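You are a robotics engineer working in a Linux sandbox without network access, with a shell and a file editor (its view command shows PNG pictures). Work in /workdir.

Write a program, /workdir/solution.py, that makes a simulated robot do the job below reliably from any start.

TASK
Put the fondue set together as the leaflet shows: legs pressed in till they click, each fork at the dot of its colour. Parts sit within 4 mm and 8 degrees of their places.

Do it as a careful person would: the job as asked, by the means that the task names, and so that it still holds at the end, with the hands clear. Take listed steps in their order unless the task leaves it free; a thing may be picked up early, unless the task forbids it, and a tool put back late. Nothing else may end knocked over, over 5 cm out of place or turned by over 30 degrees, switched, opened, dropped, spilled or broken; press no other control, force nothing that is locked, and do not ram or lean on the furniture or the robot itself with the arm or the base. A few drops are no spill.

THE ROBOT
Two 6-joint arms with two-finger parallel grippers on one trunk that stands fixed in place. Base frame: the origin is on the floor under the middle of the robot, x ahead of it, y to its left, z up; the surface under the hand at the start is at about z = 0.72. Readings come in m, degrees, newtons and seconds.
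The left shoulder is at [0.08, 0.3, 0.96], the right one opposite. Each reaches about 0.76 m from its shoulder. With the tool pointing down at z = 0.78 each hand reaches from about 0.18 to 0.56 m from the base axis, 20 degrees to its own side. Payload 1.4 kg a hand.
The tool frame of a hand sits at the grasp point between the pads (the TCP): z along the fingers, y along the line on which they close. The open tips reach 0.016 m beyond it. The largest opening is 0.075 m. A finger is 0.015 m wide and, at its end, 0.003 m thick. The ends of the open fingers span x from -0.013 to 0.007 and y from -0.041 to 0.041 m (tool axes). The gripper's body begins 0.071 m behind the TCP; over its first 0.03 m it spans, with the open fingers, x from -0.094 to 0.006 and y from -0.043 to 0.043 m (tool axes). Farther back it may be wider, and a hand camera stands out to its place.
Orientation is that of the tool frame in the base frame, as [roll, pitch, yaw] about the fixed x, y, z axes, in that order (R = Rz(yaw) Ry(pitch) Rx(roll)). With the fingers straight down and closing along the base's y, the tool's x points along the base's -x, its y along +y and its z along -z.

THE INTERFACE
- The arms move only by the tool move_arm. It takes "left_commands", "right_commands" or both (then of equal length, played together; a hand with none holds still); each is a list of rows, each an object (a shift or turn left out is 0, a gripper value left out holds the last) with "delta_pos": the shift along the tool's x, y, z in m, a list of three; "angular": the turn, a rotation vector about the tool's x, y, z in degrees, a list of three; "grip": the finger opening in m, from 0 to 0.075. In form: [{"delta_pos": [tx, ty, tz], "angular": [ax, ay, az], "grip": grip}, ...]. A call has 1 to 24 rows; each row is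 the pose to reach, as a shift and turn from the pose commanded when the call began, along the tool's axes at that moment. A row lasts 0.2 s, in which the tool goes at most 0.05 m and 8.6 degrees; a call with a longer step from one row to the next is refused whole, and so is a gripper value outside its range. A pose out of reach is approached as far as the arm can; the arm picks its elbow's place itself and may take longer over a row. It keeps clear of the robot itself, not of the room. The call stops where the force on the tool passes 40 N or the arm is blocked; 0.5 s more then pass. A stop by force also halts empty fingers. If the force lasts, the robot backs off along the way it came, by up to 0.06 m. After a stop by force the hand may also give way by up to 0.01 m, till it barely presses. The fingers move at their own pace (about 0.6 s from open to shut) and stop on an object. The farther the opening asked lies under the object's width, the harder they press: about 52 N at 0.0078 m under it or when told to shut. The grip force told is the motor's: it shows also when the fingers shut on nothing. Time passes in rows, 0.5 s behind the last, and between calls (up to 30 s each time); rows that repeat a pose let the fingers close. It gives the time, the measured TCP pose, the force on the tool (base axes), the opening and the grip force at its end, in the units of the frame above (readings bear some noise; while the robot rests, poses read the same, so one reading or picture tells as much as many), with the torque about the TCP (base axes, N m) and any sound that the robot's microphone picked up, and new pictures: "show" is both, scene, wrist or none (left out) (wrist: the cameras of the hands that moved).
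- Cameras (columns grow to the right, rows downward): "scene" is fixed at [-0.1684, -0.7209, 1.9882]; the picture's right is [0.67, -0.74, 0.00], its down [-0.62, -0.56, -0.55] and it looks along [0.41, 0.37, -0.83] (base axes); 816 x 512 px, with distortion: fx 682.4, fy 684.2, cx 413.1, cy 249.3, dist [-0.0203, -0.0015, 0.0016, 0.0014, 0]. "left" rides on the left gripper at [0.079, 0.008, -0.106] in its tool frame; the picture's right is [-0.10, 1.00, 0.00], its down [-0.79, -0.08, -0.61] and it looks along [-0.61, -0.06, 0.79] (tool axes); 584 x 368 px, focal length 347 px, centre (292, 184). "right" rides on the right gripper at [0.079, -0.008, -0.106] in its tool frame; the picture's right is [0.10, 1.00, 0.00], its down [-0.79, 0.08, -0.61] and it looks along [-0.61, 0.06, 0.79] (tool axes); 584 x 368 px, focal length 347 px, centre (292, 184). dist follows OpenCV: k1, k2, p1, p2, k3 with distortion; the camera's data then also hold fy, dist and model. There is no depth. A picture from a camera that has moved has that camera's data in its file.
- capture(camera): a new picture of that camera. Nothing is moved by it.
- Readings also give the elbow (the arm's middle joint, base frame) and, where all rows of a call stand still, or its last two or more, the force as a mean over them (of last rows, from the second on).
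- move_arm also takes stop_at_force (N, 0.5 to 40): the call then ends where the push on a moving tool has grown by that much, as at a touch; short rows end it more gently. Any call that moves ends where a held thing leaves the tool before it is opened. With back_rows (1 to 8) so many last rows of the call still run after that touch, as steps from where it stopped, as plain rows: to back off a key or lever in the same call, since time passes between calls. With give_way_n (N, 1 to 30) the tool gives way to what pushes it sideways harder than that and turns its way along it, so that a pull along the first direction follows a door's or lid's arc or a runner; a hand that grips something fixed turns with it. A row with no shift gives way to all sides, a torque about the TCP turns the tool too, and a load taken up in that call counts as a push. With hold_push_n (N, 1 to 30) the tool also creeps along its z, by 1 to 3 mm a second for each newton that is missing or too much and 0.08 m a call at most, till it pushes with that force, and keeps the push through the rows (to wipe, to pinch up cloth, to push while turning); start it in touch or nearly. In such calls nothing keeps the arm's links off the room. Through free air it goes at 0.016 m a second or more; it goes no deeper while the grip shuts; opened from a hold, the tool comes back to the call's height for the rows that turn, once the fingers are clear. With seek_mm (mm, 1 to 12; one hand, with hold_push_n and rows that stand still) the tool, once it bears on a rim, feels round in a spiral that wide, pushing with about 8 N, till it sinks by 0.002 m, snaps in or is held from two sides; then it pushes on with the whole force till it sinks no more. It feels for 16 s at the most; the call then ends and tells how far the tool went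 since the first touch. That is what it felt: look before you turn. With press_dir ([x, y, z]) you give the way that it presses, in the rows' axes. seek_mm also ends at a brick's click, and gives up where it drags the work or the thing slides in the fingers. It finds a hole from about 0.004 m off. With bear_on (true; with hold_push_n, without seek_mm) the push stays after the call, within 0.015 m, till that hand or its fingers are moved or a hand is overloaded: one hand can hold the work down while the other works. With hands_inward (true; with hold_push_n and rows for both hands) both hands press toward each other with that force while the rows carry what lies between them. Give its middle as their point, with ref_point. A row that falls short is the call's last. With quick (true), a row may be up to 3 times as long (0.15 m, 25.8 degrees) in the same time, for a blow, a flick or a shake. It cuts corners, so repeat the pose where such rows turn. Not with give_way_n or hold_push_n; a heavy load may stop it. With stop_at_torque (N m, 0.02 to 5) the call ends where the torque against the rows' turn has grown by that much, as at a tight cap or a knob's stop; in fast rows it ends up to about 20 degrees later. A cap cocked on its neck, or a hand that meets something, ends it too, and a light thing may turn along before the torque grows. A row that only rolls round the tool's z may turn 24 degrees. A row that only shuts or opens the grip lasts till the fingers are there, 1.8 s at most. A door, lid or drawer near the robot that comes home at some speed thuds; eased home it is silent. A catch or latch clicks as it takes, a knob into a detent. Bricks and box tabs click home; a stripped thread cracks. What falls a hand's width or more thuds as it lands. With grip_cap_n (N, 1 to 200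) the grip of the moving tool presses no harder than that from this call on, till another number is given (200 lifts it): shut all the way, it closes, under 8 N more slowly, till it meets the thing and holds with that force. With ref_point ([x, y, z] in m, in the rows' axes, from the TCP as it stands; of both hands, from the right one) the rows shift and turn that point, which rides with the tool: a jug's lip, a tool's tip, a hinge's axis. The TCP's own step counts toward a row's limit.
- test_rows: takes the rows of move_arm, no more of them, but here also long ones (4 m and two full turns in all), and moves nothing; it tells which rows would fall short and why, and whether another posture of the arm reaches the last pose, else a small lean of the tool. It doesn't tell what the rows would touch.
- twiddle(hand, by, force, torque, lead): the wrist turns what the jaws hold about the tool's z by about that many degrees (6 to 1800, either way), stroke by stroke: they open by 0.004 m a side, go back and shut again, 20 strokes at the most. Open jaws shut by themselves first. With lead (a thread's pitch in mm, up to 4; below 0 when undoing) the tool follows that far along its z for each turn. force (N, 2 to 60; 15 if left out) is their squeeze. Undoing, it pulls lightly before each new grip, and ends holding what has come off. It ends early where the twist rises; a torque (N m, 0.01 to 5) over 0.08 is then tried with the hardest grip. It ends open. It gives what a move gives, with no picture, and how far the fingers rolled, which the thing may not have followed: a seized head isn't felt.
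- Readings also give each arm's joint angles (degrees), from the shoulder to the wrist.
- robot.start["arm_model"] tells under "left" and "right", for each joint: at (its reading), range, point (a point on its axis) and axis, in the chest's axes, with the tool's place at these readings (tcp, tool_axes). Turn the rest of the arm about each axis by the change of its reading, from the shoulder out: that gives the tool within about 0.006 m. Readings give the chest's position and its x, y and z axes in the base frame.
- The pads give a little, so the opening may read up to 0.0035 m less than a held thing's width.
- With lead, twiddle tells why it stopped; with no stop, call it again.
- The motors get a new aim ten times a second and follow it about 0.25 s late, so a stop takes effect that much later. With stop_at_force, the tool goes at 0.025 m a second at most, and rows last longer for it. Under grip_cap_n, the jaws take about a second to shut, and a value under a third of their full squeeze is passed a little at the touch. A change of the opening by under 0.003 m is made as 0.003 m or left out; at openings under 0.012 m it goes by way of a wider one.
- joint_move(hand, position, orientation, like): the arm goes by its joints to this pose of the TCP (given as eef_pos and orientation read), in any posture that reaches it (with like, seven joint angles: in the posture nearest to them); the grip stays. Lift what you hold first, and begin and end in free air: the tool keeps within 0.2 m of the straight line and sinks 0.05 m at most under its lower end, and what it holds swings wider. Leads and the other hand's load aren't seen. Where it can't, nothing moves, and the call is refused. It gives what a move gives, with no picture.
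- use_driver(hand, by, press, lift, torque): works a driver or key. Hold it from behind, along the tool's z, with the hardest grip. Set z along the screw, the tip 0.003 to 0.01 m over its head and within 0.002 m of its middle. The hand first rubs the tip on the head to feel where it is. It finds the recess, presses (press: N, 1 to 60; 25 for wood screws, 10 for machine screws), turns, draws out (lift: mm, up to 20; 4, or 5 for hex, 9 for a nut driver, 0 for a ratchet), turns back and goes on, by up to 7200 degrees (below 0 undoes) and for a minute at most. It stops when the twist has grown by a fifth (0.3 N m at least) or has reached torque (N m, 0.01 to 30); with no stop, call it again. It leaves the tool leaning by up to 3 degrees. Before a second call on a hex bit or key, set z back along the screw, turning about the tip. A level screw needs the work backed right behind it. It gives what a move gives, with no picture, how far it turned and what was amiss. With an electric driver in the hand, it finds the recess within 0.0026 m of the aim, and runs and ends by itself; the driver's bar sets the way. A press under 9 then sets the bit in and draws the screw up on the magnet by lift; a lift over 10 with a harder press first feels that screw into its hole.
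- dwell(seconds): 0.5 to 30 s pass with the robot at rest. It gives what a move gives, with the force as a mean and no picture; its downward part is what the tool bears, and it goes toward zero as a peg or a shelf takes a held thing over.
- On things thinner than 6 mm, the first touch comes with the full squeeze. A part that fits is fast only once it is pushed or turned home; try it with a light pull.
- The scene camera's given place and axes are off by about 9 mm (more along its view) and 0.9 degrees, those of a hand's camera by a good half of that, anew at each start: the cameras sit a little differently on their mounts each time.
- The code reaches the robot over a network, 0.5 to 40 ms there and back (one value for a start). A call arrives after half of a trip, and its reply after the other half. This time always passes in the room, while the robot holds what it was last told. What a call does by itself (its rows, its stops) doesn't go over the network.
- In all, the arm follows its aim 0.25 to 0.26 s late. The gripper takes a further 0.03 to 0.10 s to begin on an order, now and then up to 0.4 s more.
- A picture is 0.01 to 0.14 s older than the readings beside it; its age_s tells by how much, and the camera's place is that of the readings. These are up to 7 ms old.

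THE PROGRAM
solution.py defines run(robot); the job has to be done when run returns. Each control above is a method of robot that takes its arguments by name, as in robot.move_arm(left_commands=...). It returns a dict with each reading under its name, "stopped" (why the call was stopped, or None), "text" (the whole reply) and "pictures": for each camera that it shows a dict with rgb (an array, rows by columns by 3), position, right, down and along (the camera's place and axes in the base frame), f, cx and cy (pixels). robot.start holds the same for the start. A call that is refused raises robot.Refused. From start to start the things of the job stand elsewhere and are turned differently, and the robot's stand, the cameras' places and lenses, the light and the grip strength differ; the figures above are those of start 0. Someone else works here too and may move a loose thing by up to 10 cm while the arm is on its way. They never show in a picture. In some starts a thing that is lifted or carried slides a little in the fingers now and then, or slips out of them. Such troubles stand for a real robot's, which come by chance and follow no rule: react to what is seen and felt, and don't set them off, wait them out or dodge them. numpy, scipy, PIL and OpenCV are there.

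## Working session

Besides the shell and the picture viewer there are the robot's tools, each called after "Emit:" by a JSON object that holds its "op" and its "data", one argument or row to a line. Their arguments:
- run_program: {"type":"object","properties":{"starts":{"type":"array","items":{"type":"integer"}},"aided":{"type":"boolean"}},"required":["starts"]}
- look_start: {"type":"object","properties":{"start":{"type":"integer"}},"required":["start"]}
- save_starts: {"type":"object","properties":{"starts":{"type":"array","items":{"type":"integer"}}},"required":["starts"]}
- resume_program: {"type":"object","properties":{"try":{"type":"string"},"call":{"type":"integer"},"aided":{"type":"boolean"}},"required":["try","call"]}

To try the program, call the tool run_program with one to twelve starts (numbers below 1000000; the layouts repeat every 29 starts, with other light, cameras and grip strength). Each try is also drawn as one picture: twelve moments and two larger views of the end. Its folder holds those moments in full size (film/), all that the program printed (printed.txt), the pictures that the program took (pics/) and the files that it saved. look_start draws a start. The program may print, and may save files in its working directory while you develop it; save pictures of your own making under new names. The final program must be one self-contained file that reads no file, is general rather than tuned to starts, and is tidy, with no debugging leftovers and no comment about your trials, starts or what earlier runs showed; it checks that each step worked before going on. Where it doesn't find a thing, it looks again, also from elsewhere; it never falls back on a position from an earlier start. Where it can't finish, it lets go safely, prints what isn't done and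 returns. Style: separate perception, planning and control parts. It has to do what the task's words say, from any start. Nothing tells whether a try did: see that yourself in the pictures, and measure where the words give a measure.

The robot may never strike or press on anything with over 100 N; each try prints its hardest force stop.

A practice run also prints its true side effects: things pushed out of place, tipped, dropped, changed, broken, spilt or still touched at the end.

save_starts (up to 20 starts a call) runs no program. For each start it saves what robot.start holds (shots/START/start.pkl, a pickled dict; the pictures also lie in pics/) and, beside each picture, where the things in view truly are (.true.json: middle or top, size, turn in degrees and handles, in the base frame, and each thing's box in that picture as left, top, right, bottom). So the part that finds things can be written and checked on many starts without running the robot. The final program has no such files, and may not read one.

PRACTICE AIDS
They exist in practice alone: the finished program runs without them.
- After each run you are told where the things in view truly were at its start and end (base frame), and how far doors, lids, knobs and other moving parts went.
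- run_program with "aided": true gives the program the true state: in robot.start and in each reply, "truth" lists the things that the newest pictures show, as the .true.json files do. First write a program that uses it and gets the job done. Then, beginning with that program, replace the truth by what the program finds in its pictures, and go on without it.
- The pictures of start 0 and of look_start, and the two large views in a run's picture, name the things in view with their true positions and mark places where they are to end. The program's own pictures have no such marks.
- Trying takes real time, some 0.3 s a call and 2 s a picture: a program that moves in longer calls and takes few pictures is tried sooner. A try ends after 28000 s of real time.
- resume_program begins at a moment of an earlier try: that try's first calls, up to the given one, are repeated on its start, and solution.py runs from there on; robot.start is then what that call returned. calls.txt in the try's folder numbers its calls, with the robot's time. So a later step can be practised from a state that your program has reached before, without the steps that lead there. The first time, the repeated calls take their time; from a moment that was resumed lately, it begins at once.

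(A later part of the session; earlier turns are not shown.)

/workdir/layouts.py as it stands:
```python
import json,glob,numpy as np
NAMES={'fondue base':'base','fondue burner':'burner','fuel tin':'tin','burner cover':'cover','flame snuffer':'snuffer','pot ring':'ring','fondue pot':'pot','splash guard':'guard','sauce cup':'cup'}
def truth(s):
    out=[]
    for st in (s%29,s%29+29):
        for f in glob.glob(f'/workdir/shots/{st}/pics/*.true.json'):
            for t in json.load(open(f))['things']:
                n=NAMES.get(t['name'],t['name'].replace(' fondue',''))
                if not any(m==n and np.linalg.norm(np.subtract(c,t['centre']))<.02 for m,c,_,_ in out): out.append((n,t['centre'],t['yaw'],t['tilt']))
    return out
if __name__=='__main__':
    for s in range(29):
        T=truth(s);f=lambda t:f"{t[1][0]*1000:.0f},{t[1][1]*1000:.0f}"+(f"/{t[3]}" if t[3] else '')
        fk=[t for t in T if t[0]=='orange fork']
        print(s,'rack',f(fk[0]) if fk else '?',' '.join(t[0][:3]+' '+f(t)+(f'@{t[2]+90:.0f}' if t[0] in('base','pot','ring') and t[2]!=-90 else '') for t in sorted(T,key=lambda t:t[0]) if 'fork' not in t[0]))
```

```bash
cd /workdir; cat sim.py; cat build.py; cat devsolution.py
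```

```text
import os;os.environ['OMP_NUM_THREADS']='1'
import sys,time;sys.path.insert(0,'/workdir/src')
from j_job import *
from layouts import truth
np.set_printoptions(precision=3,suppress=True,linewidth=170)
class Rob:
    def __init__(s):
        s.start={}
        for side in SIDES:
            out=-30*SIGN[side];T=pose(attitude(out,20),SHOULDER[side]+heading(out)*.3+UP*.07)
            s.start.update({side+'_eef_pos':T[:3,3],side+'_orientation':Rotation.from_matrix(T[:3,:3]).as_euler('xyz',degrees=True),side+'_finger_gap':.075})
def world(s):
    j=Job(Rob());sc=j.scene;T=truth(s)
    o=[t for t in T if t[0]=='orange fork'][0][1];sc.rack=Body(RACK_SHAPE,pose(p=(o[0]+.09,o[1]-.003,MAT)),'rack')
    for n,c,yaw,tilt in T:
        if n=='base': sc.base=Body(BASE,pose(rot_z(yaw+90),(c[0],c[1],MAT)),'base')
        elif 'fork' not in n:
            k=KINDS[n];R=rot_z(yaw-90 if n=='pot' else yaw+90)
            if tilt: R=rot_y(tilt if c[0]>.4 else -tilt)@R
            m=k.shape.bounds.mean(0) if n!='ring' else [0,0,.006]
            sc.parts.append(Part(k,pose(R,np.array(c)-R@m)))
    for x,y in ((.45,.2),(.55,.2)):
        if len(sc.named('cup'))<4: sc.parts.append(Part(KINDS['cup'],pose(p=(x,y,MAT))))
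    if not sc.named('snuffer'): sc.parts.append(Part(KINDS['snuffer'],pose(p=(.28,-.27,MAT))))
    H=sc.rack.pose@pose(p=HOLDERS_AT);sc.holders=[Body(HOLDER,H@T,'holder') for T in HOLDERS_IN_ROW]
    sc.parts+=[Part(KINDS['leg'],h.pose) for h in sc.holders]+[Part(KINDS['fork'],sc.rack.pose@T) for T in FORKS_IN_RACK]
    sc.leaflet=Body(LEAFLET,sc.rack.pose@pose(p=(.32,.16,TABLE-MAT)),'leaflet')
    return j
def simulate(j):
    sc=j.scene;out=[]
    def fetch(part,plan):
        tr=plan()
        if not tr: raise Trouble('no way '+part.name)
        j.arms[tr.side].part=part;j.last=tr;return tr
    def set_down(arm,places): out.append(f'park {arm.part.name} {j.last.cost:.1f}/{j.last.grip.cost:.1f} w{j.last.grip.width*1000:.0f} l{180-tilt_of(j.last.take.tool):.0f} {(places[0][:2,3]*1000).round()}');arm.part.pose=places[0];arm.part=None
    def deliver(arm,seat):
        if j.last.cost>2.2 or j.last.grip.width==.005: out.append(f'{arm.part.name} {j.last.cost:.1f}/{j.last.grip.cost:.1f} w{j.last.grip.width*1000:.0f} l{180-tilt_of(j.last.take.tool):.0f}')
        arm.part.pose,arm.part.seat=seat.pose,seat;arm.part=None
    def drag(arm,hold,way): out.append(f'haul {(way[:2]*1000).round()} by {(hold[:3,3]*1000).round()} {180-tilt_of(hold):.0f}');sc.move_base(shifted(sc.base.pose,way))
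    def colours(seats):
        for seat,k in zip(seats,[2,4,1,5,0,3]): seat.wants=sc.named('fork')[k]
    j.fetch,j.set_down,j.deliver,j.drag_base,j.read_colours,j.check,j.relocate_base=fetch,set_down,deliver,drag,colours,lambda:setattr(j,'is_checked',True),lambda:0
    import j_job;j_job.log=lambda *a:0
    try:
        for _ in range(90):
            if not j.step(): break
        else: out.append('LOOP')
    except Trouble as e: out.append(f'FAIL {e}')
    return ' | '.join(out)+f' {(j.dragged*1000).round()}'
if __name__=='__main__':
  for s in map(int,sys.argv[1:]):
    t=time.time();r=simulate(world(s));print(s,f'{time.time()-t:.0f}s',r,flush=True)
"""Joins src/ into one file: python3 build.py OUT"""
import re,sys
mods='a_geometry b_arm c_models d_edges e_perception f_planning g_control h_eyes i_hands j_job'.split()
head=open('/workdir/src/head.txt').read();parts=[]
for m in mods:
    L=[l for l in open(f'/workdir/src/{m}.py').read().split('\n') if not re.match(r'from [a-j]_\w+ import \*',l) and not l.endswith('# dev')]
    parts.append('\n'.join(L).replace('#final ','').strip('\n'))
s=head+'\n\n\n'.join(parts)+'\n\n\ndef run(robot):\n    cv2.setNumThreads(1)\n    Job(robot).run()\n'
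s=re.sub(r'\n{4,}','\n\n\n',s)
assert not re.search(r'\b(log|shot|checkpoint)\(',s.replace('np.log(','')) and 'dev' not in s
compile(s,'solution.py','exec');open(sys.argv[1],'w').write(s);print(len(s.split('\n')),'lines')
import os;os.environ['OMP_NUM_THREADS']='1';os.environ['OPENBLAS_NUM_THREADS']='1'
import sys,shutil;sys.dont_write_bytecode=True
shutil.copytree('/workdir/src','src',dirs_exist_ok=True);sys.path.insert(0,os.path.abspath('src'))
from j_job import *
import devhooks,devcfg,traceback
cv2.setNumThreads(1);Job.MOST_TROUBLES=10
def run(robot):
    robot=devhooks.Counted(robot)
    if devcfg.RESUME:
        job,robot.count=devhooks.load(devcfg.RESUME,robot);job.link.reply=robot.start;getattr(devcfg,'patch',lambda j:0)(job)
    else: job=Job(robot)
    devhooks.STATE['job']=job
    try: job.run()
    except SystemExit: pass
    except Exception: devhooks.log(traceback.format_exc());print(traceback.format_exc()[-150:])
```

```bash
cd /workdir; (python3 sim.py 5 10 11 13 15 18 > /tmp/s1.txt 2>&1 &) ; python3 sim.py 20 22 27 3 14 16 26 > /tmp/s2.txt 2>&1; sleep 5; cat /tmp/s1.txt /tmp/s2.txt
```

```text
5 21s  [0. 0. 0.]
10 27s haul [-45.  23.] by [45. -3. 37.] 40 | haul [ 38. -19.] by [45. -3. 37.] 40 [-7.  4.  0.]
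11 22s  [0. 0. 0.]
13 20s  [0. 0. 0.]
15 29s haul [-32.   0.] by [45. -3. 37.] 40 [-32.   0.   0.]
18 20s cup 2.4/1.2 w53 l57 [0. 0. 0.]
20 18s  [0. 0. 0.]
22 30s cup 2.5/1.2 w53 l55 [0. 0. 0.]
27 26s  [0. 0. 0.]
3 38s haul [-20.  20.] by [-55.  62.  38.] 25 | cover 4.3/2.1 w60 l54 [-20.  20.   0.]
14 24s burner 3.2/1.5 w52 l54 [0. 0. 0.]
16 32s haul [-24.  24.] by [-55.  57.  37.] 10 | park cup 0.6/0.4 w53 l33 [490. 134.] | cup 2.5/1.9 w5 l40 [-24.  24.   0.]
26 25s haul [ 0. 40.] by [45. -3. 37.] 40 | burner 3.7/1.3 w52 l50 | haul [  0. -32.] by [45. -3. 37.] 40 [0. 8. 0.]
```

```bash
cd /workdir; cat src/j_job.py src/i_hands.py
```

```text
from i_hands import *

# =============================================================================
# Control: the job, step by step
# =============================================================================


class Job(Worker):
    """Puts the set together."""

    MOST_TROUBLES, MOST_STEPS = 25, 200

    def __init__(self, robot):
        super().__init__(robot)
        self.planner = Planner(self.arms.values(), self.scene)
        self.seats = {}                   # the places of the steps that have been begun
        self.errands = []                 # the place for the part in hand, once for each try that is left
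        self.shut_in = []                 # the parts for which the base has been dragged aside
        self.dragged = np.zeros(3)        # how far the hands have moved the base
        self.pushes = 0                   # how often they have tried to push it back
        self.is_checked = True            # whether the finished set has been looked over

    def read_colours(self, seats):
        """Gives each place in the rail the fork that has the colour of its dot."""
        arm, scene, forks = self.arms["right"], self.scene, self.scene.named("fork")
        rack, caps, dots = Body(FULL_RACK, scene.rack.pose), [None] * 6, [None] * 6
        self.make_way(arm)
        for swing, slant in ((0, 50), (25, 35), (-25, 60)):
            points = np.array([apply(fork.pose, UP * 0.075) for fork in forks])
            if self.aim(arm, points, 0.27, looking(yaw_of(scene.rack.pose) - 60 + swing, slant + 5), *forks):
                view = self.snap(arm)
                if orient(view, [rack], 0.008) is not None:
                    caps = [cap_tint(view, fork, scene.things(fork)) if tint is None else tint for fork, tint in zip(forks, caps)]
                shot('caps', [view], [rack])  # dev
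            points = apply(scene.base.pose, np.insert(DOTS, 2, RAIL + 1, axis=1) * MM)
            if self.aim(arm, points, 0.27, looking(yaw_of(scene.base.pose) + swing, slant - 5)):
                view = self.look(arm)
                dots = [dot_tint(view, scene.base, dot, scene.things()) if tint is None else tint for dot, tint in zip(DOTS, dots)]
                shot('dots', [view], [scene.base])  # dev
            if all(tint is not None for tint in caps + dots):
                for seat, k in zip(seats, match_colours(caps, dots)):
                    seat.wants = forks[k]
                log('colours', match_colours(caps, dots), 'caps', np.array(caps) * 10, 'dots', np.array(dots) * 10)  # dev
                return
        raise Trouble("the colours of the forks and the dots are not all to be seen")

    def open_seats(self):
        """The empty places of the first step that is not done."""
        for name in STEPS:
            if name not in self.seats:
                seats = self.scene.seats(name)
                if name == "fork":
                    self.read_colours(seats)
                self.seats[name] = sorted(seats, key=lambda seat: -seat.at[0] if name != "fork" else -seat.at[1])
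            seats = [seat for seat in self.seats[name] if all(part.seat is not seat for part in self.scene.parts)]
            if seats:
                return seats
        return []

    def fetch(self, part, plan):
        """Takes a part as the plan, a function, says; plans anew if the part lies otherwise. Returns the Transfer."""
        for _ in range(2):
            transfer = plan()
            if not transfer:
                raise Lost(part, f"there is no way to take the {part.name}")
            log('====', part.name, transfer.side, transfer.cost, 'from', part.place / MM, 'lean', 180 - tilt_of(transfer.take.tool), 'grip', transfer.grip.tool[:3, 3] / MM, 'open', transfer.take.gap / MM)  # dev
            self.planner.tried.append((part, transfer.side, transfer.grip))
            if self.approach(part, transfer):
                break
            self.planner.tried.pop()
        self.take(part, transfer)
        return transfer

    def fetch_for(self, seats, part, transfer):
        """Takes up a part for the first of these seats."""
        transfers, self.errands = [transfer], [seats[0]] * 3
        self.fetch(part, lambda: transfers.pop() if transfers else self.planner.direct(seats, part)[1])

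    def park(self, part, transfer):
        """Takes a part and puts it down where it is better placed."""
        transfers, self.errands = [transfer], []
        transfer = self.fetch(part, lambda: transfers.pop() if transfers else self.planner.between(part, transfer.rest))
        self.set_down(self.arms[transfer.side], [transfer.rest, *self.planner.parking_places(part, transfer.rest[:3, 3])])
        checkpoint('park')  # dev

    def shift_base(self, goal):
        haul, before = self.planner.haul(goal), self.scene.base.place
        log('==== haul', (goal[:3, 3] - before) / MM, haul and (haul[0].side, haul[1][:3, 3] / MM, 180 - tilt_of(haul[1])))  # dev
        self.scene.lost.append(self.scene.base)
        self.drag_base(*haul, goal[:3, 3] - before)
        self.dragged += self.scene.base.place - before
        checkpoint('haul')  # dev

    def drag_base_aside(self, part):
        """Moves the base if it keeps the hands from a part. Returns whether it was moved."""
        goal = self.planner.base_aside(part)
        if goal is not None:
            self.shut_in = [part, *(waiting for waiting in self.shut_in if waiting is not part)]
            self.shift_base(goal)
        return goal is not None

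    def bring_out(self, part):
        """Takes up a part for which the base has made way, so that the base can go back; unless it is due, parks it."""
        if self.drag_base_aside(part):
            return
        seats = self.open_seats()
        is_due = seats[0].kind is part.kind and seats[0].wants in (None, part)
        transfer = is_due and self.planner.direct(seats, part)[1]
        if transfer:
            self.fetch_for(seats, part, transfer)
        else:
            home = Body(BASE_BULK, shifted(self.scene.base.pose, -self.dragged))
            relay = self.planner.relay(part, avoid=[home])
            if relay:
                self.park(part, relay)
        self.shut_in.remove(part)

    def push_base_back(self):
        """Slides the base back to about where it stood, as far as there is room."""
        self.pushes += 1
        for rest in (0.008, 0.02, 0.03):
            goal = shifted(self.scene.base.pose, unit(self.dragged) * rest - self.dragged)
            if self.planner.haul(goal):
                return self.shift_base(goal)

    def free(self, part):
        """Moves what keeps the hands from a part, if anything does. Returns whether something was moved."""
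        blocker = self.planner.blocker(part)
        transfer = blocker and self.planner.relay(blocker, avoid=[Body(ELBOW_ROOM, pose(p=part.middle))])
        if transfer:
            self.park(blocker, transfer)
        return bool(transfer) or self.drag_base_aside(part)

    def fill(self, seats):
        """Takes up a part for the first of these seats, or does what has to be done before that."""
        planner = self.planner
        is_first_leg = seats[0].kind.name == "leg" and len(seats) == seats[0].kind.count
        if is_first_leg and any(self.drag_base_aside(part) for part in self.scene.loose() if not part.stuck):
            return            # the base is best dragged by an empty socket
        part, transfer = planner.direct(seats)
        cost = transfer.cost if transfer else np.inf
        if cost > planner.EASY and not (part.stuck and transfer):
            if self.free(part):
                return
            relay = planner.relay(part, seats[0], cost - planner.RELAY)
            if relay:
                self.park(part, relay)
                return
        self.fetch_for(seats, part, transfer)

    def find(self, thing):
        """Finds a lost thing again; a part may turn out to sit in its place."""
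        if thing is self.scene.base:
            self.relocate_base()
        else:
            taken = [part.seat for part in self.scene.parts]
            seats = [seat for seat in self.seats.get(thing.name, ()) if seat not in taken and seat.wants in (None, thing)]
            self.search(thing, [thing.origin, *(seat.pose for seat in seats)])
            if thing.name != "leg":
                thing.seat = next((seat for seat in seats if seat.holds(thing.pose)), None)
        self.scene.lost.remove(thing)

    def check(self):
        """Looks the set over from several sides; a part that a hand may have knocked out of its place counts as lost."""
        scene = self.scene
        views = self.circle(scene.base.middle[None], [(True, 0, 35, 0.33), (False, 0, 40, 0.33), (True, 30, 55, 0.33)],
                            *scene.assembly())
        views = [view for view in views if orient(view, [scene.base], 0.012, scene.things()) is not None]
        for part in (part for name in ("cup", "fork", "pot", "guard") for part in scene.named(name) if views):
            seen, (as_left, length) = Part(part.kind, part.pose), support(views, part, scene.things())
            share = track(views, seen, scene.things(part), 0.006, 3)
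            log('check', part.name, share, as_left, length, (seen.place - part.seat.pose[:3, 3]) / MM, tilt_of(seen.pose))  # dev
            if share is not None and length > 30 and (share < 0.3 or share > as_left + 0.25 and not part.seat.holds(seen.pose)):
                scene.lost.append(part)
        shot('check', views, scene.assembly(), scene.things())  # dev
        for part in scene.lost:
            part.seat = None
        self.is_checked = True

    def step(self):
        """Does the next thing that is called for. Returns whether there was any."""
        holder = next((arm for arm in self.arms.values() if arm.part), None)
        if self.scene.base in self.scene.lost:
            self.find(self.scene.base)
        elif holder and self.errands:
            self.deliver(holder, self.errands.pop())
            self.is_checked = bool(self.scene.loose())
            checkpoint('placed')  # dev
        elif holder:
            self.set_down(holder, self.planner.parking_places(holder.part, holder.part.middle))
        elif self.scene.lost:
            self.find(self.scene.lost[0])
        elif self.shut_in:
            self.bring_out(self.shut_in[0])
        elif norm(self.dragged) > 0.035 and self.pushes < 3:
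            self.push_base_back()
        elif not self.is_checked:
            self.check()
        elif self.open_seats():
            self.fill(self.open_seats())
        else:
            return False
        return True

    def assemble(self):
        troubles = []
        for _ in range(self.MOST_STEPS):
            try:
                if not self.step():
                    return
            except Trouble as trouble:
                log('Trouble', trouble)  # dev
                troubles.append((str(trouble), len(self.scene.loose())))
                if len(troubles) > self.MOST_TROUBLES or troubles.count(troubles[-1]) > (4 if isinstance(trouble, Lost) else 3):
                    raise
                print(f"Trying again: {trouble}.")
                if isinstance(trouble, Misheld):
                    self.errands = []
                doubted = trouble.thing if isinstance(trouble, Lost) else isinstance(trouble, Bumped) and self.scene.base
                if doubted and doubted not in self.scene.lost:
                    self.scene.lost.append(doubted)
                checkpoint('trouble')  # dev

    def finish(self):
        """Lets go of what is still held, takes the hands clear and tells what is not done."""
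        for arm in self.arms.values():
            with suppress(Trouble):
                if arm.part:
                    self.set_down(arm, self.planner.parking_places(arm.part, arm.part.middle))
        for arm in self.arms.values():
            with suppress(Trouble):
                self.make_way(arm)
        seated = [part.name for part in self.scene.parts if part.seat]
        undone = [f"{kind.count - seated.count(name)} x {name}" for name, kind in KINDS.items() if seated.count(name) < kind.count]
        print(f"Not in place: {', '.join(undone)}." if undone else "The fondue set is put together.")

    def run(self):
        try:
            if not self.scene.base:  # dev
                self.survey()  # dev
                checkpoint('survey')  # dev
            #final self.survey()
            self.assemble()
        except Trouble as trouble:
            print(f"Giving up: {trouble}.")
        self.finish()
from h_eyes import *

# =============================================================================
# Control: taking a part, setting it down, and fitting it into its place
# =============================================================================

HOVER = 0.0025            # how far over the lip of its place a part is lined up
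SPOTS = lattice((0.0036, 0.0036, 0), 0.0003)      # where its place may truly be, from where the cameras put it
SEEN = 0.35               # the share of a part's edges that shows if it is where it is thought to be


class Worker(Explorer):
    """Handles one part at a time."""

    def __init__(self, robot):
        super().__init__(robot)
        self.doubts = 0           # how many looks in a row have not shown the base where it should be

    def look(self, arm):
        """A view from a hand's camera. Where it shows the base, that corrects what is thought of the arm."""
        scene, view = self.scene, self.snap(arm)
        if any(orient(view, anchors, 0.006, scene.things()) is not None for anchors in (scene.landmarks(), [scene.base])):
            self.doubts = 0
            arm.set_bias(step_between(arm.calibration.truth(arm.reading), view.pose @ inverse(arm.mount)))
        elif support([view], scene.base, scene.things())[1] > 120:
            shot('nobase', [view], scene.assembly(), scene.things())  # dev
            log('DOUBT', arm.side)  # dev
            self.doubts += 1
            if self.doubts % 2 == 0:
                raise Lost(scene.base, "the base is not where it was")
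        return view

    def inspect(self, arm, part, reach):
        """Finds anew, with a hand's camera, a part that lies in front of the fingers."""
        view, before = self.look(arm) if self.scene.is_on_base(part) else self.snap(arm), part.pose
        share = track([view], part, self.scene.things(), (reach, reach, 0.004), 1 if part.stuck else 8)
        log('inspect', part.name, share, 'moved', (part.place - before[:3, 3]) / MM, 'tilt', tilt_of(part.pose), 'bias', arm.bias[:3] / MM)  # dev
        shot('inspect', [view], [part, self.scene.base], self.scene.things())  # dev
        if share is not None and share < 0.4:
            part.pose = before
            raise Lost(part, f"the {part.name} is not where it was")

    def approach(self, part, transfer):
        """Brings the open hand over a part and looks at it. Returns whether the part lies as the plan has it."""
< truncated lines 291-389 >
...m, seat, self.scene.obstacles(part), [arm.grasp], drop).best(0) for drop in part.kind.drops)
        stop = next(filter(None, stops), None)
        if not stop:
            raise Misheld(f"the {part.name} cannot be put in as it sits in the fingers")
        fitting = FITTINGS.get(part.name, Fitting)(self, arm, seat, stop)
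        self.make_way(arm)
        self.go(arm, fitting.goal(seat.clear + 0.008))
        arm.claims = [stop.tool, shifted(stop.tool, stop.away)]
        try:
            fitting.put_in()
            self.let_go(arm, stop)
        except Trouble:
            if arm.part:
                fitting.withdraw(seat.clear + 0.008)
            raise
        finally:
            arm.claims = []
        fitting.confirm()

    def drag_base(self, arm, hold, way):
        """Pinches the base, the tool's pose on it being hold, and slides it by this way."""
        base, back = self.scene.base, pose(p=(0, 0, -0.04))
        self.make_way(arm)
        arm.grip(0.04)
        self.go(arm, base.pose @ hold @ back)
        self.look(arm)
        try:
            arm.follow(base.pose @ hold)
            arm.settle(base.pose @ hold, MM)
            arm.grip(0)
            if arm.gap < 0.008:
                raise Trouble("the fingers did not close on the base")
            hold = inverse(base.pose) @ arm.tool
            arm.drag_along(way)
            log('dragged', (arm.tool[:3, 3] - (base.pose @ hold)[:3, 3] - way) / MM, arm.force, arm.gap / MM)  # dev
            self.scene.move_base(arm.tool @ inverse(hold))
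        finally:
            arm.grip(0.04)
            log('released', (arm.tool[:3, 3] - (base.pose @ hold)[:3, 3]) / MM, arm.force)  # dev
            arm.slide(arm.tool @ back)


class Fitting:
    """One hand puts a part into its place while the other one's camera watches."""

    ATTEMPTS, FAILURE = 6, Misheld

    def __init__(self, worker, arm, seat, stop):
        self.worker, self.arm, self.seat, self.part, self.kind = worker, arm, seat, arm.part, seat.kind
        self.eye, self.watching = worker.arms[other(arm.side)], False
        release = inverse(seat.pose) @ stop.tool @ arm.held
        self.spin, self.drop = pose(release[:3, :3]), release[2, 3]
        self.bearers = [] if seat.bearer is seat.base else [seat.bearer]
        self.foot = UP * (self.kind.shape.bounds[0, 2] + MM)
        self.levers = self.foot[None]         # the points of the part that have to be lined up
        self.spot, self.chances = np.zeros(3), np.exp(-0.5 * (norm(SPOTS, axis=1) / 0.0012) ** 2)

    def goal(self, height):
        """The tool's pose with the part so high over its place."""
        return raised(self.seat.pose @ self.spin, height) @ inverse(self.arm.held)

    def hover(self):
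        """The tool's pose with the part just over the lip of its place, at the spot that is to be tried next."""
        return shifted(self.goal(self.kind.depth + HOVER), self.spot)

    def rule_out(self, offset):
        """Notes that the part did not go in at this offset, and picks the likeliest spot that is left."""
        play = self.kind.play
        self.chances *= 1 - 0.85 * np.exp(-(norm(SPOTS[:, :2] - offset[:2], axis=1) / play) ** 4)
        fits = np.exp(-norm(SPOTS[:, None] - SPOTS, axis=2) ** 2 / (play ** 2 + (0.7 * MM) ** 2))
        self.spot = SPOTS[(fits @ self.chances).argmax()]

    @property
    def offset(self):
        """From its place to the part's lower end."""
        return apply(self.part.pose, self.foot) - apply(self.seat.pose, self.foot)

    def watch(self, swing=0, slant=50):
        """Points the free hand's camera, from a new side, at where the part meets its place. Returns whether it could."""
        skin = self.part.skin
        rim = skin[skin[:, 2] < skin[:, 2].min() + (0.06 if self.kind.name == "fork" else 0.008)]
        rim = rim[::max(1, len(rim) // 12)]
        points = np.vstack([rim, rim - UP * (self.offset[2] - self.kind.depth)])
        direction = looking(bearing(points.mean(0) - SHOULDER[self.eye.side]) + swing, slant)
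        moved = self.worker.aim(self.eye, points, 0.17 + 0.6 * np.ptp(rim[:, 0]), direction, self.part, self.seat.bearer,
                                unlike=(self.eye.tool @ self.eye.mount)[:3, 3] if self.watching else None)
        self.watching |= moved
        return moved

    def views(self):
        return [self.worker.look(arm) for arm in (self.arm, self.eye)[:1 + self.watching]]

    def measure(self):
        return self.worker.measure(self.arm, self.views(), self.bearers)

    def settle(self, tool, tolerance, tries):
        return self.arm.settle(tool, tolerance, apply(self.arm.held, self.levers), tries, -UP)

    def withdraw(self, height):
        """Draws the part straight up till it is so high over its place."""
        if self.offset[2] < height - MM:
            self.arm.follow(raised(self.arm.tool, height - self.offset[2]))

    def line_up(self, attempt):
        """Brings the part just over the lip of its place, by what the cameras show. Returns whether it is there."""
        for n in range(4):
            if not (self.measure() or self.watch(30 * (-1) ** attempt) and self.measure()):
                raise Trouble(f"the {self.part.name} is not to be seen in the fingers")
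            miss = norm(self.offset[:2] - self.spot[:2])
            log('hover', self.offset / MM, 'tilt', tilt_of(self.part.pose), 'yaw', wrap(yaw_of(self.part.pose) - yaw_of(self.seat.pose @ self.spin)))  # dev
            if miss > 0.003:
                self.withdraw(self.kind.depth + 0.004)
                self.arm.slide(self.goal(max(self.offset[2], self.kind.depth + 0.005 + miss / 3)))
            if miss < 0.008 and not self.settle(self.hover(), 0.15 * MM + 0.3 * self.kind.play, 4):
                self.withdraw(self.kind.depth + 0.012)
            elif (n or attempt) and miss < (0.003 if n < 2 else 0.005):
                log('settled', self.offset / MM, 'tilt', tilt_of(self.part.pose), self.arm.force)  # dev
                return True
        return False

    def is_in(self):
        """Whether the part, under a light push, has sunk below the lip of its place."""
        return self.offset[2] < self.kind.depth - min(0.005, 0.5 * self.kind.depth + 0.0012)

    def enter(self, attempt):
        """Lets the part down at one spot after another, the likeliest first. Returns whether it went in."""
        for n in range(2 + attempt):
            if n:
                self.withdraw(self.kind.depth + HOVER + MM)
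                self.settle(self.hover(), 0.7 * MM, 2)
            self.arm.press(4, 8)
            log('pecked', self.offset / MM, 'tilt', tilt_of(self.part.pose), self.arm.force)  # dev
            if self.is_in():
                return True
            self.rule_out(self.offset)
        return False

    def lower(self):
        """Takes a part that is past the lip all the way down. Returns whether it is seen to be there."""
        if self.offset[2] > 0.0005:
            self.arm.press(4, 6 + int(self.offset[2] / 0.0016))
            log('pressed', self.offset / MM, 'tilt', tilt_of(self.part.pose), self.arm.force)  # dev
        is_seen = self.measure()
        log('down', self.offset / MM, 'tilt', tilt_of(self.part.pose))  # dev
        return is_seen and self.offset[2] < 0.0025 and norm(self.offset[:2]) < 0.006

    def put_in(self):
        self.watch()
        for attempt in range(self.ATTEMPTS):
            if self.line_up(attempt) and self.enter(attempt) and self.lower():
                return
            self.withdraw(self.kind.depth + HOVER + 0.003)
        raise self.FAILURE(f"the {self.part.name} does not go into its place")

    def confirm(self):
        """Looks whether the part, let go, sits in its place; in doubt, from another side too."""
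        part, scene, left_at = self.part, self.worker.scene, self.part.pose
        scene.lost.append(part)
        views = self.views()
        for is_last in (False, True):
            part.pose = self.seat.pose @ self.spin
            share = track(views, part, scene.things(), 0.006, 3, [left_at])
            log('PLACED', part.name, share, self.offset / MM, 'tilt', tilt_of(part.pose), 'yaw', wrap(yaw_of(part.pose) - yaw_of(self.seat.pose)))  # dev
            shot('placed', views, [part, scene.base, *self.bearers], scene.things())  # dev
            if share is None or share > SEEN and self.seat.holds(part.pose):
                scene.lost.remove(part)
                part.seat, part.pose = self.seat, self.seat.snug(part.pose)
                return
            if is_last or not self.watch(45 * SIGN[self.eye.side]):
                raise Trouble(f"the {part.name} did not stay in its place")
            views.append(self.worker.look(self.eye))


class TinFitting(Fitting):
    """The fingers would meet the burner's rim, so the tin is let go just over the burner's floor."""

    def lower(self):
        if self.offset[2] > self.drop + MM:
            self.arm.slide(raised(self.arm.tool, self.drop - self.offset[2]))
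        is_seen = self.measure()
        log('down', self.offset / MM, 'tilt', tilt_of(self.part.pose))  # dev
        return is_seen and self.offset[2] < self.drop + 0.004 and norm(self.offset[:2]) < 0.005


class CoverFitting(Fitting):
    """The cover fits too closely to be let down level."""

    ATTEMPTS, LEAN, OUT, DRAW = 8, 8.0, 0.0025, 0.004

    def enter(self, attempt):
        """Lets one side down outside the burner's rim, draws it against the rim, and levels the cover."""
        arm = self.arm
        way = unit(arm.tool[:3, 1] * (1, 1, 0)) * (-1) ** attempt
        level = self.goal(self.kind.depth + HOVER) @ arm.held

        def tool(aside, lean):
            return nudged(level, np.r_[way * aside, np.cross(UP, way) * np.radians(lean)]) @ inverse(arm.held)

        self.settle(tool(self.OUT, self.LEAN), 0.7 * MM, 3)
        arm.press(3, 4, [*(tool(aside, self.LEAN) for aside in np.linspace(self.OUT, -self.DRAW, 7)),
                         *(tool(-self.DRAW, lean) for lean in np.linspace(self.LEAN, 0, 7)),
                         *(tool(aside, 0) for aside in np.linspace(-self.DRAW, 0, 6))])
        log('hooked', self.offset / MM, 'tilt', tilt_of(self.part.pose), arm.force)  # dev
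        return self.is_in()


class LegFitting(Fitting):
    """A leg is home only once it has clicked."""

    def __init__(self, worker, *arguments):
        super().__init__(worker, *arguments)
        self.clicks = worker.link.clicks

    @property
    def has_clicked(self):
        return self.worker.link.clicks > self.clicks

    def lower(self):
        """Presses the leg home. A leaning hand is pushed aside by that and would jam the leg, so it gives way."""
        self.arm.press(4, 6 + max(0, int(self.offset[2] / 0.0016)))
        if self.offset[2] > 0.006 and not self.has_clicked:
            return False
        for force, gives_way in ((26, tilt_of(self.arm.tool) < 147), (29, True)):
            if not self.has_clicked:
                self.arm.press(force, 10, **({"give_way_n": 2} if gives_way else {}))
                log('clicked', force, gives_way, self.offset / MM, 'tilt', tilt_of(self.part.pose), self.arm.force, re.findall('heard.*', self.arm.link.reply['text']))  # dev
        return True

    def confirm(self):
        """A leg that has not clicked is left standing in its socket, to be gripped anew."""
        self.part.pose = self.seat.pose
        if not self.has_clicked:
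            raise Trouble("the leg did not click")
        self.part.seat = self.seat


class ForkFitting(Fitting):
    """A fork's tip is out of its own hand's sight, so the other hand looks at it from two sides."""

    ATTEMPTS, FAILURE = 10, Trouble       # it would roll away if it were put down

    def __init__(self, *arguments):
        super().__init__(*arguments)
        self.swings = [-45 * SIGN[self.eye.side], 25 * SIGN[self.eye.side]]

    def watch(self, swing=0, slant=60):
        self.swings.reverse()
        return super().watch(swing + self.swings[0], slant)

    def measure(self):
        views = self.views()
        if self.watch():
            views.append(self.worker.look(self.eye))
        return self.worker.measure(self.arm, views)

    def enter(self, attempt):
        """Lets the fork down once: a push turns it in the fingers, so it has to be looked at before the next."""
        offset = self.offset
        self.arm.press(2.5, 8)
        log('pecked', self.offset / MM, 'tilt', tilt_of(self.part.pose), self.arm.force)  # dev
        if not self.is_in():
            self.rule_out(offset)
        return self.is_in()

    def sink(self, height):
        """Lets the fork down, under a light push, till it is so high over its place. Returns whether it got there."""
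        while self.offset[2] > height:
            before = self.offset[2]
            self.arm.press(3, 5 + min(4, int((before - height) / 0.004)))
            log('sunk', self.offset / MM, 'tilt', tilt_of(self.part.pose), self.arm.force)  # dev
            if self.offset[2] > height:
                if before - self.offset[2] < 0.004:
                    return False
                self.arm.slide(self.goal(self.offset[2]))
        return True

    def lower(self):
        if not (self.sink(self.kind.depth - 0.03) and self.measure()):
            return False
        mouth = self.seat.pose[:3, 3] - self.part.place
        log('in hole', np.cross(mouth, self.part.pose[:3, 2]) / MM, 'tilt', tilt_of(self.part.pose))  # dev
        if norm(np.cross(mouth, self.part.pose[:3, 2])) > 0.005:
            return False
        self.arm.slide(self.goal(self.offset[2]))
        self.sink(0.002)
        is_seen = self.worker.measure(self.arm, self.views())
        log('down', self.offset / MM, 'tilt', tilt_of(self.part.pose))  # dev
        return is_seen and norm(self.part.place - self.seat.pose[:3, 3]) < 0.008


class RingFitting(Fitting):
    """The ring's three eyes have to go over the legs' pins at once."""

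    def __init__(self, worker, *arguments):
        super().__init__(worker, *arguments)
        self.bearers = worker.scene.named("leg")
        self.levers = np.insert(np.subtract(SOCKETS, CENTRE) * MM, 2, 0, axis=1)


class GuardFitting(Fitting):
    """The guard has much play in the pot, so it is brought to the middle once it is in."""

    def lower(self):
        is_down = super().lower()
        for _ in range(2):
            middle = (self.seat.pose + on_base(self.seat.base, CENTRE, 0))[:3, 3] / 2
            miss = (middle - self.part.place) * (1, 1, 0)
            if is_down and norm(miss) > MM:
                self.arm.slide(shifted(self.arm.tool, miss * min(1.0, 0.0025 / norm(miss)) + UP * 0.0004))
                is_down = self.measure()
                log('centred', miss / MM, self.offset / MM)  # dev
        return is_down


FITTINGS = {"tin": TinFitting, "cover": CoverFitting, "leg": LegFitting, "fork": ForkFitting, "ring": RingFitting,
            "guard": GuardFitting}
```

Emit:
{"op": "run_program", "data": {
  "starts": [150,155,156,158,160,163]
}}

```text
start 150: the program ran to its end; ended at 1524 s after 1067 calls; force stops 0; side effects: none; picture: runs/032_start150/film.png
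truly, at the start (base frame, m): fondue base middle [0.435, -0.11, 0.799], turned -90.0 degrees; fondue burner middle [0.635, -0.302, 0.74], turned -17.0 degrees; fuel tin middle [0.309, -0.314, 0.747], turned -160.0 degrees; burner cover middle [0.47, -0.31, 0.742], turned -90.0 degrees; flame snuffer middle [0.242, -0.283, 0.735], turned -161.0 degrees; pot ring middle [0.342, -0.425, 0.736], turned -90.0 degrees; fondue pot middle [0.38, 0.354, 0.767], turned 155.0 degrees; splash guard middle [0.52, -0.43, 0.741], turned -90.0 degrees; sauce cup middle [0.308, 0.099, 0.746], turned 172.0 degrees; sauce cup middle [0.383, 0.182, 0.746], turned 19.0 degrees; sauce cup middle [0.536, 0.101, 0.746], turned -19.0 degrees; sauce cup middle [0.628, 0.036, 0.743], turned -93.0 degrees; red fondue fork middle [0.413, -0.537, 0.835], turned -90.0 degrees; orange fondue fork middle [0.305, -0.537, 0.835], turned -90.0 degrees; yellow fondue fork middle [0.485, -0.537, 0.835], turned -90.0 degrees; green fondue fork middle [0.341, -0.537, 0.835], turned -90.0 degrees
truly, at the end (base frame, m): fondue base middle [0.436, -0.111, 0.799], turned -90.0 degrees; fondue burner middle [0.417, -0.11, 0.762], turned 19.0 degrees; burner cover middle [0.416, -0.111, 0.782], turned -19.0 degrees; pot ring middle [0.431, -0.111, 0.839], turned -90.0 degrees; fondue pot middle [0.38, -0.093, 0.876], turned -116.0 degrees; splash guard middle [0.418, -0.11, 0.92], turned -48.0 degrees; sauce cup middle [0.416, -0.224, 0.764], turned 141.0 degrees; sauce cup middle [0.33, 0.001, 0.764], turned -12.0 degrees; sauce cup middle [0.417, 0.001, 0.764], turned -39.0 degrees; sauce cup middle [0.332, -0.224, 0.764], turned -113.0 degrees; red fondue fork middle [0.559, -0.02, 0.853], turned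 20.0 degrees; orange fondue fork middle [0.559, -0.056, 0.853], turned -19.0 degrees; yellow fondue fork middle [0.558, -0.092, 0.853], turned 9.0 degrees; green fondue fork middle [0.559, -0.128, 0.853], turned -30.0 degrees; blue fondue fork middle [0.56, -0.164, 0.853], turned -41.0 degrees; white fondue fork middle [0.559, -0.2, 0.853], turned -51.0 degrees
Trying again: the leg did not click.
The fondue set is put together.

start 155: the program ran to its end; ended at 2183 s after 1620 calls; force stops 0; side effects: none; picture: runs/032_start155/film.png
truly, at the start (base frame, m): fondue base middle [0.435, -0.11, 0.799], turned -90.0 degrees; fondue burner middle [0.646, -0.037, 0.735], turned 86.0 degrees; fuel tin middle [0.237, -0.268, 0.743], turned 62.0 degrees; burner cover middle [0.47, -0.31, 0.742], turned -90.0 degrees; flame snuffer middle [0.307, -0.319, 0.742], turned 94.0 degrees; pot ring middle [0.342, -0.425, 0.736], turned -90.0 degrees; fondue pot middle [0.313, 0.286, 0.767], turned 173.0 degrees; splash guard middle [0.52, -0.43, 0.741], turned -90.0 degrees; sauce cup middle [0.305, 0.115, 0.746], turned -90.0 degrees; sauce cup middle [0.43, 0.094, 0.746], turned -178.0 degrees; sauce cup middle [0.461, 0.302, 0.746], turned 160.0 degrees; sauce cup middle [0.606, 0.081, 0.746], turned 5.0 degrees; red fondue fork middle [0.413, -0.537, 0.835], turned -90.0 degrees; orange fondue fork middle [0.305, -0.537, 0.835], turned -90.0 degrees; yellow fondue fork middle [0.485, -0.537, 0.835], turned -90.0 degrees; green fondue fork middle [0.341, -0.537, 0.835], turned -90.0 degrees
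truly, at the end (base frame, m): fondue base middle [0.425, -0.113, 0.799], turned -90.0 degrees; fondue burner middle [0.406, -0.113, 0.762], turned 67.0 degrees; burner cover middle [0.407, -0.114, 0.782], turned -55.0 degrees; pot ring middle [0.421, -0.112, 0.839], turned -90.0 degrees; fondue pot middle [0.371, -0.095, 0.876], turned -115.0 degrees; splash guard middle [0.409, -0.112, 0.92], turned -50.0 degrees; sauce cup middle [0.407, -0.225, 0.764], turned -129.0 degrees; sauce cup middle [0.405, 0.001, 0.764], turned 179.0 degrees; sauce cup middle [0.32, -0.001, 0.765], turned 104.0 degrees; sauce cup middle [0.322, -0.227, 0.764], turned -38.0 degrees; red fondue fork middle [0.549, -0.022, 0.853], turned 20.0 degrees; orange fondue fork middle [0.549, -0.058, 0.853], turned -17.0 degrees; yellow fondue fork middle [0.548, -0.094, 0.853], turned 18.0 degrees; green fondue fork middle [0.549, -0.13, 0.853], turned -27.0 degrees; blue fondue fork middle [0.549, -0.166, 0.853], turned -17.0 degrees; white fondue fork middle [0.549, -0.202, 0.853], turned -40.0 degrees
Trying again: the fork does not go into its place.
Trying again: the fork does not go into its place.
The fondue set is put together.

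start 156: the program ran to its end; ended at 1667 s after 1188 calls; force stops 0; side effects: none; picture: runs/032_start156/film.png
truly, at the start (base frame, m): fondue base middle [0.385, -0.16, 0.799], turned -90.0 degrees; fondue burner middle [0.589, -0.271, 0.74], turned 81.0 degrees; fuel tin middle [0.187, -0.222, 0.743], turned -176.0 degrees; burner cover middle [0.42, -0.36, 0.742], turned -90.0 degrees; flame snuffer middle [0.33, -0.36, 0.742], turned -90.0 degrees; pot ring middle [0.293, -0.475, 0.736], turned -90.0 degrees; fondue pot middle [0.372, 0.261, 0.767], turned -100.0 degrees; splash guard middle [0.535, -0.427, 0.741], turned -178.0 degrees; sauce cup middle [0.352, 0.101, 0.746], turned -134.0 degrees; sauce cup middle [0.701, 0.141, 0.737], turned -133.0 degrees; sauce cup middle [0.435, 0.084, 0.746], turned 103.0 degrees; red fondue fork middle [0.363, -0.587, 0.835], turned -90.0 degrees; orange fondue fork middle [0.255, -0.587, 0.835], turned -90.0 degrees; yellow fondue fork middle [0.435, -0.587, 0.835], turned -90.0 degrees; green fondue fork middle [0.291, -0.587, 0.835], turned -90.0 degrees; blue fondue fork middle [0.399, -0.587, 0.835], turned -90.0 degrees
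truly, at the end (base frame, m): fondue base middle [0.386, -0.16, 0.799], turned -90.0 degrees; fondue pot middle [0.332, -0.144, 0.876], turned -116.0 degrees; splash guard middle [0.535, -0.427, 0.741], turned -178.0 degrees; sauce cup middle [0.367, -0.274, 0.764], turned 166.0 degrees; sauce cup middle [0.28, -0.275, 0.764], turned 174.0 degrees; red fondue fork middle [0.509, -0.071, 0.853], turned 28.0 degrees; orange fondue fork middle [0.509, -0.106, 0.853], turned -1.0 degrees; yellow fondue fork middle [0.509, -0.143, 0.853], turned 10.0 degrees; green fondue fork middle [0.509, -0.179, 0.853], turned -9.0 degrees; blue fondue fork middle [0.509, -0.215, 0.853], turned -31.0 degrees; white fondue fork middle [0.509, -0.251, 0.853], turned -34.0 degrees; stand leg middle [0.334, -0.219, 0.796], turned -150.0 degrees; small soap dish middle [0.435, 0.48, 0.732], turned -90.0 degrees; round guest soap middle [0.425, 0.56, 0.73], turned -90.0 degrees; shampoo bottle middle [0.54, 0.485, 0.764], turned -90.0 degrees; cotton pad jar middle [0.435, 0.64, 0.751], turned -90.0 degrees
Trying again: the burner slipped out of the fingers.
Trying again: the cup is not where it was.
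Trying again: the guard is not where it was.
Trying again: there is no way to take the guard.
Trying again: there is no way to take the guard.
Trying again: there is no way to take the guard.
Trying again: there is no way to take the guard.
Giving up: there is no way to take the guard.
Not in place: 1 x guard.

start 158: the program ran to its end; ended at 762 s after 508 calls; force stops 0; side effects: none; picture: runs/032_start158/film.png
truly, at the start (base frame, m): fondue base middle [0.385, -0.06, 0.799], turned -90.0 degrees; fondue burner middle [0.576, -0.203, 0.742], turned 160.0 degrees; fuel tin middle [0.206, -0.217, 0.747], turned -175.0 degrees; burner cover middle [0.42, -0.26, 0.742], turned -90.0 degrees; flame snuffer middle [0.33, -0.26, 0.742], turned -90.0 degrees; pot ring middle [0.284, -0.387, 0.736], turned 85.0 degrees; fondue pot middle [0.338, 0.354, 0.767], turned 137.0 degrees; splash guard middle [0.47, -0.38, 0.741], turned -90.0 degrees; sauce cup middle [0.298, 0.153, 0.746], turned 60.0 degrees; sauce cup middle [0.587, 0.287, 0.741], turned -55.0 degrees; sauce cup middle [0.631, -0.036, 0.737], turned 111.0 degrees; red fondue fork middle [0.363, -0.487, 0.835], turned -90.0 degrees; orange fondue fork middle [0.255, -0.487, 0.835], turned -90.0 degrees; yellow fondue fork middle [0.435, -0.487, 0.835], turned -90.0 degrees; green fondue fork middle [0.291, -0.487, 0.835], turned -90.0 degrees; blue fondue fork middle [0.399, -0.487, 0.835], turned -90.0 degrees
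truly, at the end (base frame, m): fondue base middle [0.385, -0.06, 0.799], turned -90.0 degrees; fondue burner middle [0.367, -0.06, 0.762], turned -167.0 degrees; pot ring middle [0.284, -0.387, 0.736], turned 85.0 degrees; fondue pot middle [0.338, 0.354, 0.767], turned 137.0 degrees; splash guard middle [0.47, -0.38, 0.741], turned -90.0 degrees; sauce cup middle [0.194, 0.166, 0.743], turned -92.0 degrees; sauce cup middle [0.366, 0.052, 0.764], turned 71.0 degrees; sauce cup middle [0.28, -0.175, 0.764], turned 102.0 degrees; red fondue fork middle [0.363, -0.487, 0.835], turned -90.0 degrees; orange fondue fork middle [0.255, -0.487, 0.835], turned -90.0 degrees; yellow fondue fork middle [0.435, -0.487, 0.835], turned -90.0 degrees; green fondue fork middle [0.291, -0.487, 0.835], turned -90.0 degrees; blue fondue fork middle [0.399, -0.487, 0.835], turned -90.0 degrees; white fondue fork middle [0.327, -0.487, 0.835], turned -90.0 degrees; stand leg middle [0.333, -0.001, 0.796], turned -150.0 degrees; stand leg middle [0.435, -0.06, 0.796], turned -150.0 degrees
Trying again: the cover is not where it was.
Trying again: the cup is not where it was.
Trying again: the cup is not where it was.
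Trying again: the cup is not where it was.
Trying again: the cup is not where it was.
Giving up: the cup is not where it was.
Not in place: 1 x cup, 6 x fork, 1 x ring, 1 x pot, 1 x guard.

start 160: the program ran to its end; ended at 343 s after 230 calls; force stops 7, the hardest at 54 N; side effects: fondue cover is still touched; picture: runs/032_start160/film.png
truly, at the start (base frame, m): fondue base middle [0.385, -0.06, 0.799], turned -90.0 degrees; fondue burner middle [0.547, -0.252, 0.744], turned -87.0 degrees; fuel tin middle [0.361, -0.262, 0.747], turned 47.0 degrees; burner cover middle [0.575, -0.14, 0.74], turned -91.0 degrees; flame snuffer middle [0.192, -0.067, 0.735], turned 115.0 degrees; pot ring middle [0.292, -0.375, 0.736], turned -90.0 degrees; fondue pot middle [0.352, 0.358, 0.767], turned -73.0 degrees; splash guard middle [0.519, -0.373, 0.741], turned -5.0 degrees; sauce cup middle [0.228, 0.133, 0.746], turned 104.0 degrees; sauce cup middle [0.385, 0.183, 0.746], turned 167.0 degrees; sauce cup middle [0.676, 0.237, 0.737], turned -64.0 degrees; sauce cup middle [0.707, 0.065, 0.737], turned -167.0 degrees; red fondue fork middle [0.363, -0.487, 0.835], turned -90.0 degrees; orange fondue fork middle [0.255, -0.487, 0.835], turned -90.0 degrees; yellow fondue fork middle [0.435, -0.487, 0.835], turned -90.0 degrees; green fondue fork middle [0.291, -0.487, 0.835], turned -90.0 degrees
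truly, at the end (base frame, m): fondue base middle [0.385, -0.06, 0.799], turned -90.0 degrees; fondue burner middle [0.368, -0.06, 0.762], turned -48.0 degrees; fuel tin middle [0.369, -0.059, 0.769], turned 87.0 degrees; burner cover middle [0.37, -0.065, 0.813], turned -125.0 degrees; flame snuffer middle [0.192, -0.067, 0.735], turned 115.0 degrees; pot ring middle [0.293, -0.375, 0.736], turned -90.0 degrees; fondue pot middle [0.352, 0.358, 0.767], turned -73.0 degrees; splash guard middle [0.519, -0.373, 0.741], turned -5.0 degrees; sauce cup middle [0.385, 0.183, 0.746], turned 167.0 degrees; sauce cup middle [0.676, 0.237, 0.737], turned -64.0 degrees; sauce cup middle [0.707, 0.065, 0.737], turned -167.0 degrees; red fondue fork middle [0.363, -0.487, 0.835], turned -90.0 degrees; orange fondue fork middle [0.255, -0.487, 0.835], turned -90.0 degrees; yellow fondue fork middle [0.435, -0.487, 0.835], turned -90.0 degrees; green fondue fork middle [0.291, -0.487, 0.835], turned -90.0 degrees; blue fondue fork middle [0.399, -0.487, 0.835], turned -90.0 degrees
Trying again: the cover does not go into its place.
Trying again: there is no place to put the cover down.
Trying again: there is no place to put the cover down.
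Trying again: there is no place to put the cover down.
Giving up: there is no place to put the cover down.
Not in place: 1 x cover, 1 x snuffer, 3 x leg, 4 x cup, 6 x fork, 1 x ring, 1 x pot, 1 x guard.

start 163: the program ran to its end; ended at 787 s after 547 calls; force stops 0; side effects: fondue cup3 is still touched; picture: runs/032_start163/film.png
truly, at the start (base frame, m): fondue base middle [0.431, -0.123, 0.799], turned -91.0 degrees; fondue burner middle [0.552, -0.326, 0.744], turned -91.0 degrees; fuel tin middle [0.238, -0.327, 0.745], turned -169.0 degrees; burner cover middle [0.462, -0.324, 0.742], turned -91.0 degrees; flame snuffer middle [0.324, -0.326, 0.742], turned 158.0 degrees; pot ring middle [0.332, -0.436, 0.736], turned -91.0 degrees; fondue pot middle [0.352, 0.287, 0.767], turned 111.0 degrees; splash guard middle [0.509, -0.445, 0.741], turned -91.0 degrees; sauce cup middle [0.282, 0.101, 0.746], turned 93.0 degrees; sauce cup middle [0.394, 0.08, 0.746], turned 7.0 degrees; sauce cup middle [0.711, -0.057, 0.737], turned -78.0 degrees; red fondue fork middle [0.4, -0.549, 0.835], turned -91.0 degrees; orange fondue fork middle [0.292, -0.547, 0.835], turned -91.0 degrees; yellow fondue fork middle [0.472, -0.551, 0.835], turned -91.0 degrees; green fondue fork middle [0.328, -0.548, 0.835], turned -91.0 degrees; blue fondue fork middle [0.436, -0.55, 0.835], turned -91.0 degrees
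truly, at the end (base frame, m): fondue base middle [0.432, -0.123, 0.799], turned -91.0 degrees; fondue burner middle [0.415, -0.123, 0.762], turned -51.0 degrees; burner cover middle [0.416, -0.123, 0.782], turned -27.0 degrees; flame snuffer middle [0.415, -0.122, 0.803], turned -152.0 degrees; pot ring middle [0.332, -0.436, 0.736], turned -91.0 degrees; fondue pot middle [0.352, 0.287, 0.767], turned 111.0 degrees; splash guard middle [0.509, -0.445, 0.741], turned -91.0 degrees; sauce cup middle [0.41, -0.236, 0.764], turned 34.0 degrees; sauce cup middle [0.416, -0.01, 0.764], turned 3.0 degrees; sauce cup middle [0.326, -0.235, 0.764], turned 157.0 degrees; sauce cup middle [0.335, -0.002, 0.798], turned -70.0 degrees; red fondue fork middle [0.4, -0.549, 0.835], turned -91.0 degrees; orange fondue fork middle [0.292, -0.547, 0.835], turned -91.0 degrees; green fondue fork middle [0.328, -0.548, 0.835], turned -91.0 degrees; white fondue fork middle [0.364, -0.548, 0.835], turned -91.0 degrees; stand leg middle [0.381, -0.063, 0.796], turned -132.0 degrees
Trying again: the cup does not go into its place.
Trying again: there is no place to put the cup down.
Trying again: there is no place to put the cup down.
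Trying again: there is no place to put the cup down.
Giving up: there is no place to put the cup down.
Not in place: 1 x cup, 6 x fork, 1 x ring, 1 x pot, 1 x guard.
```

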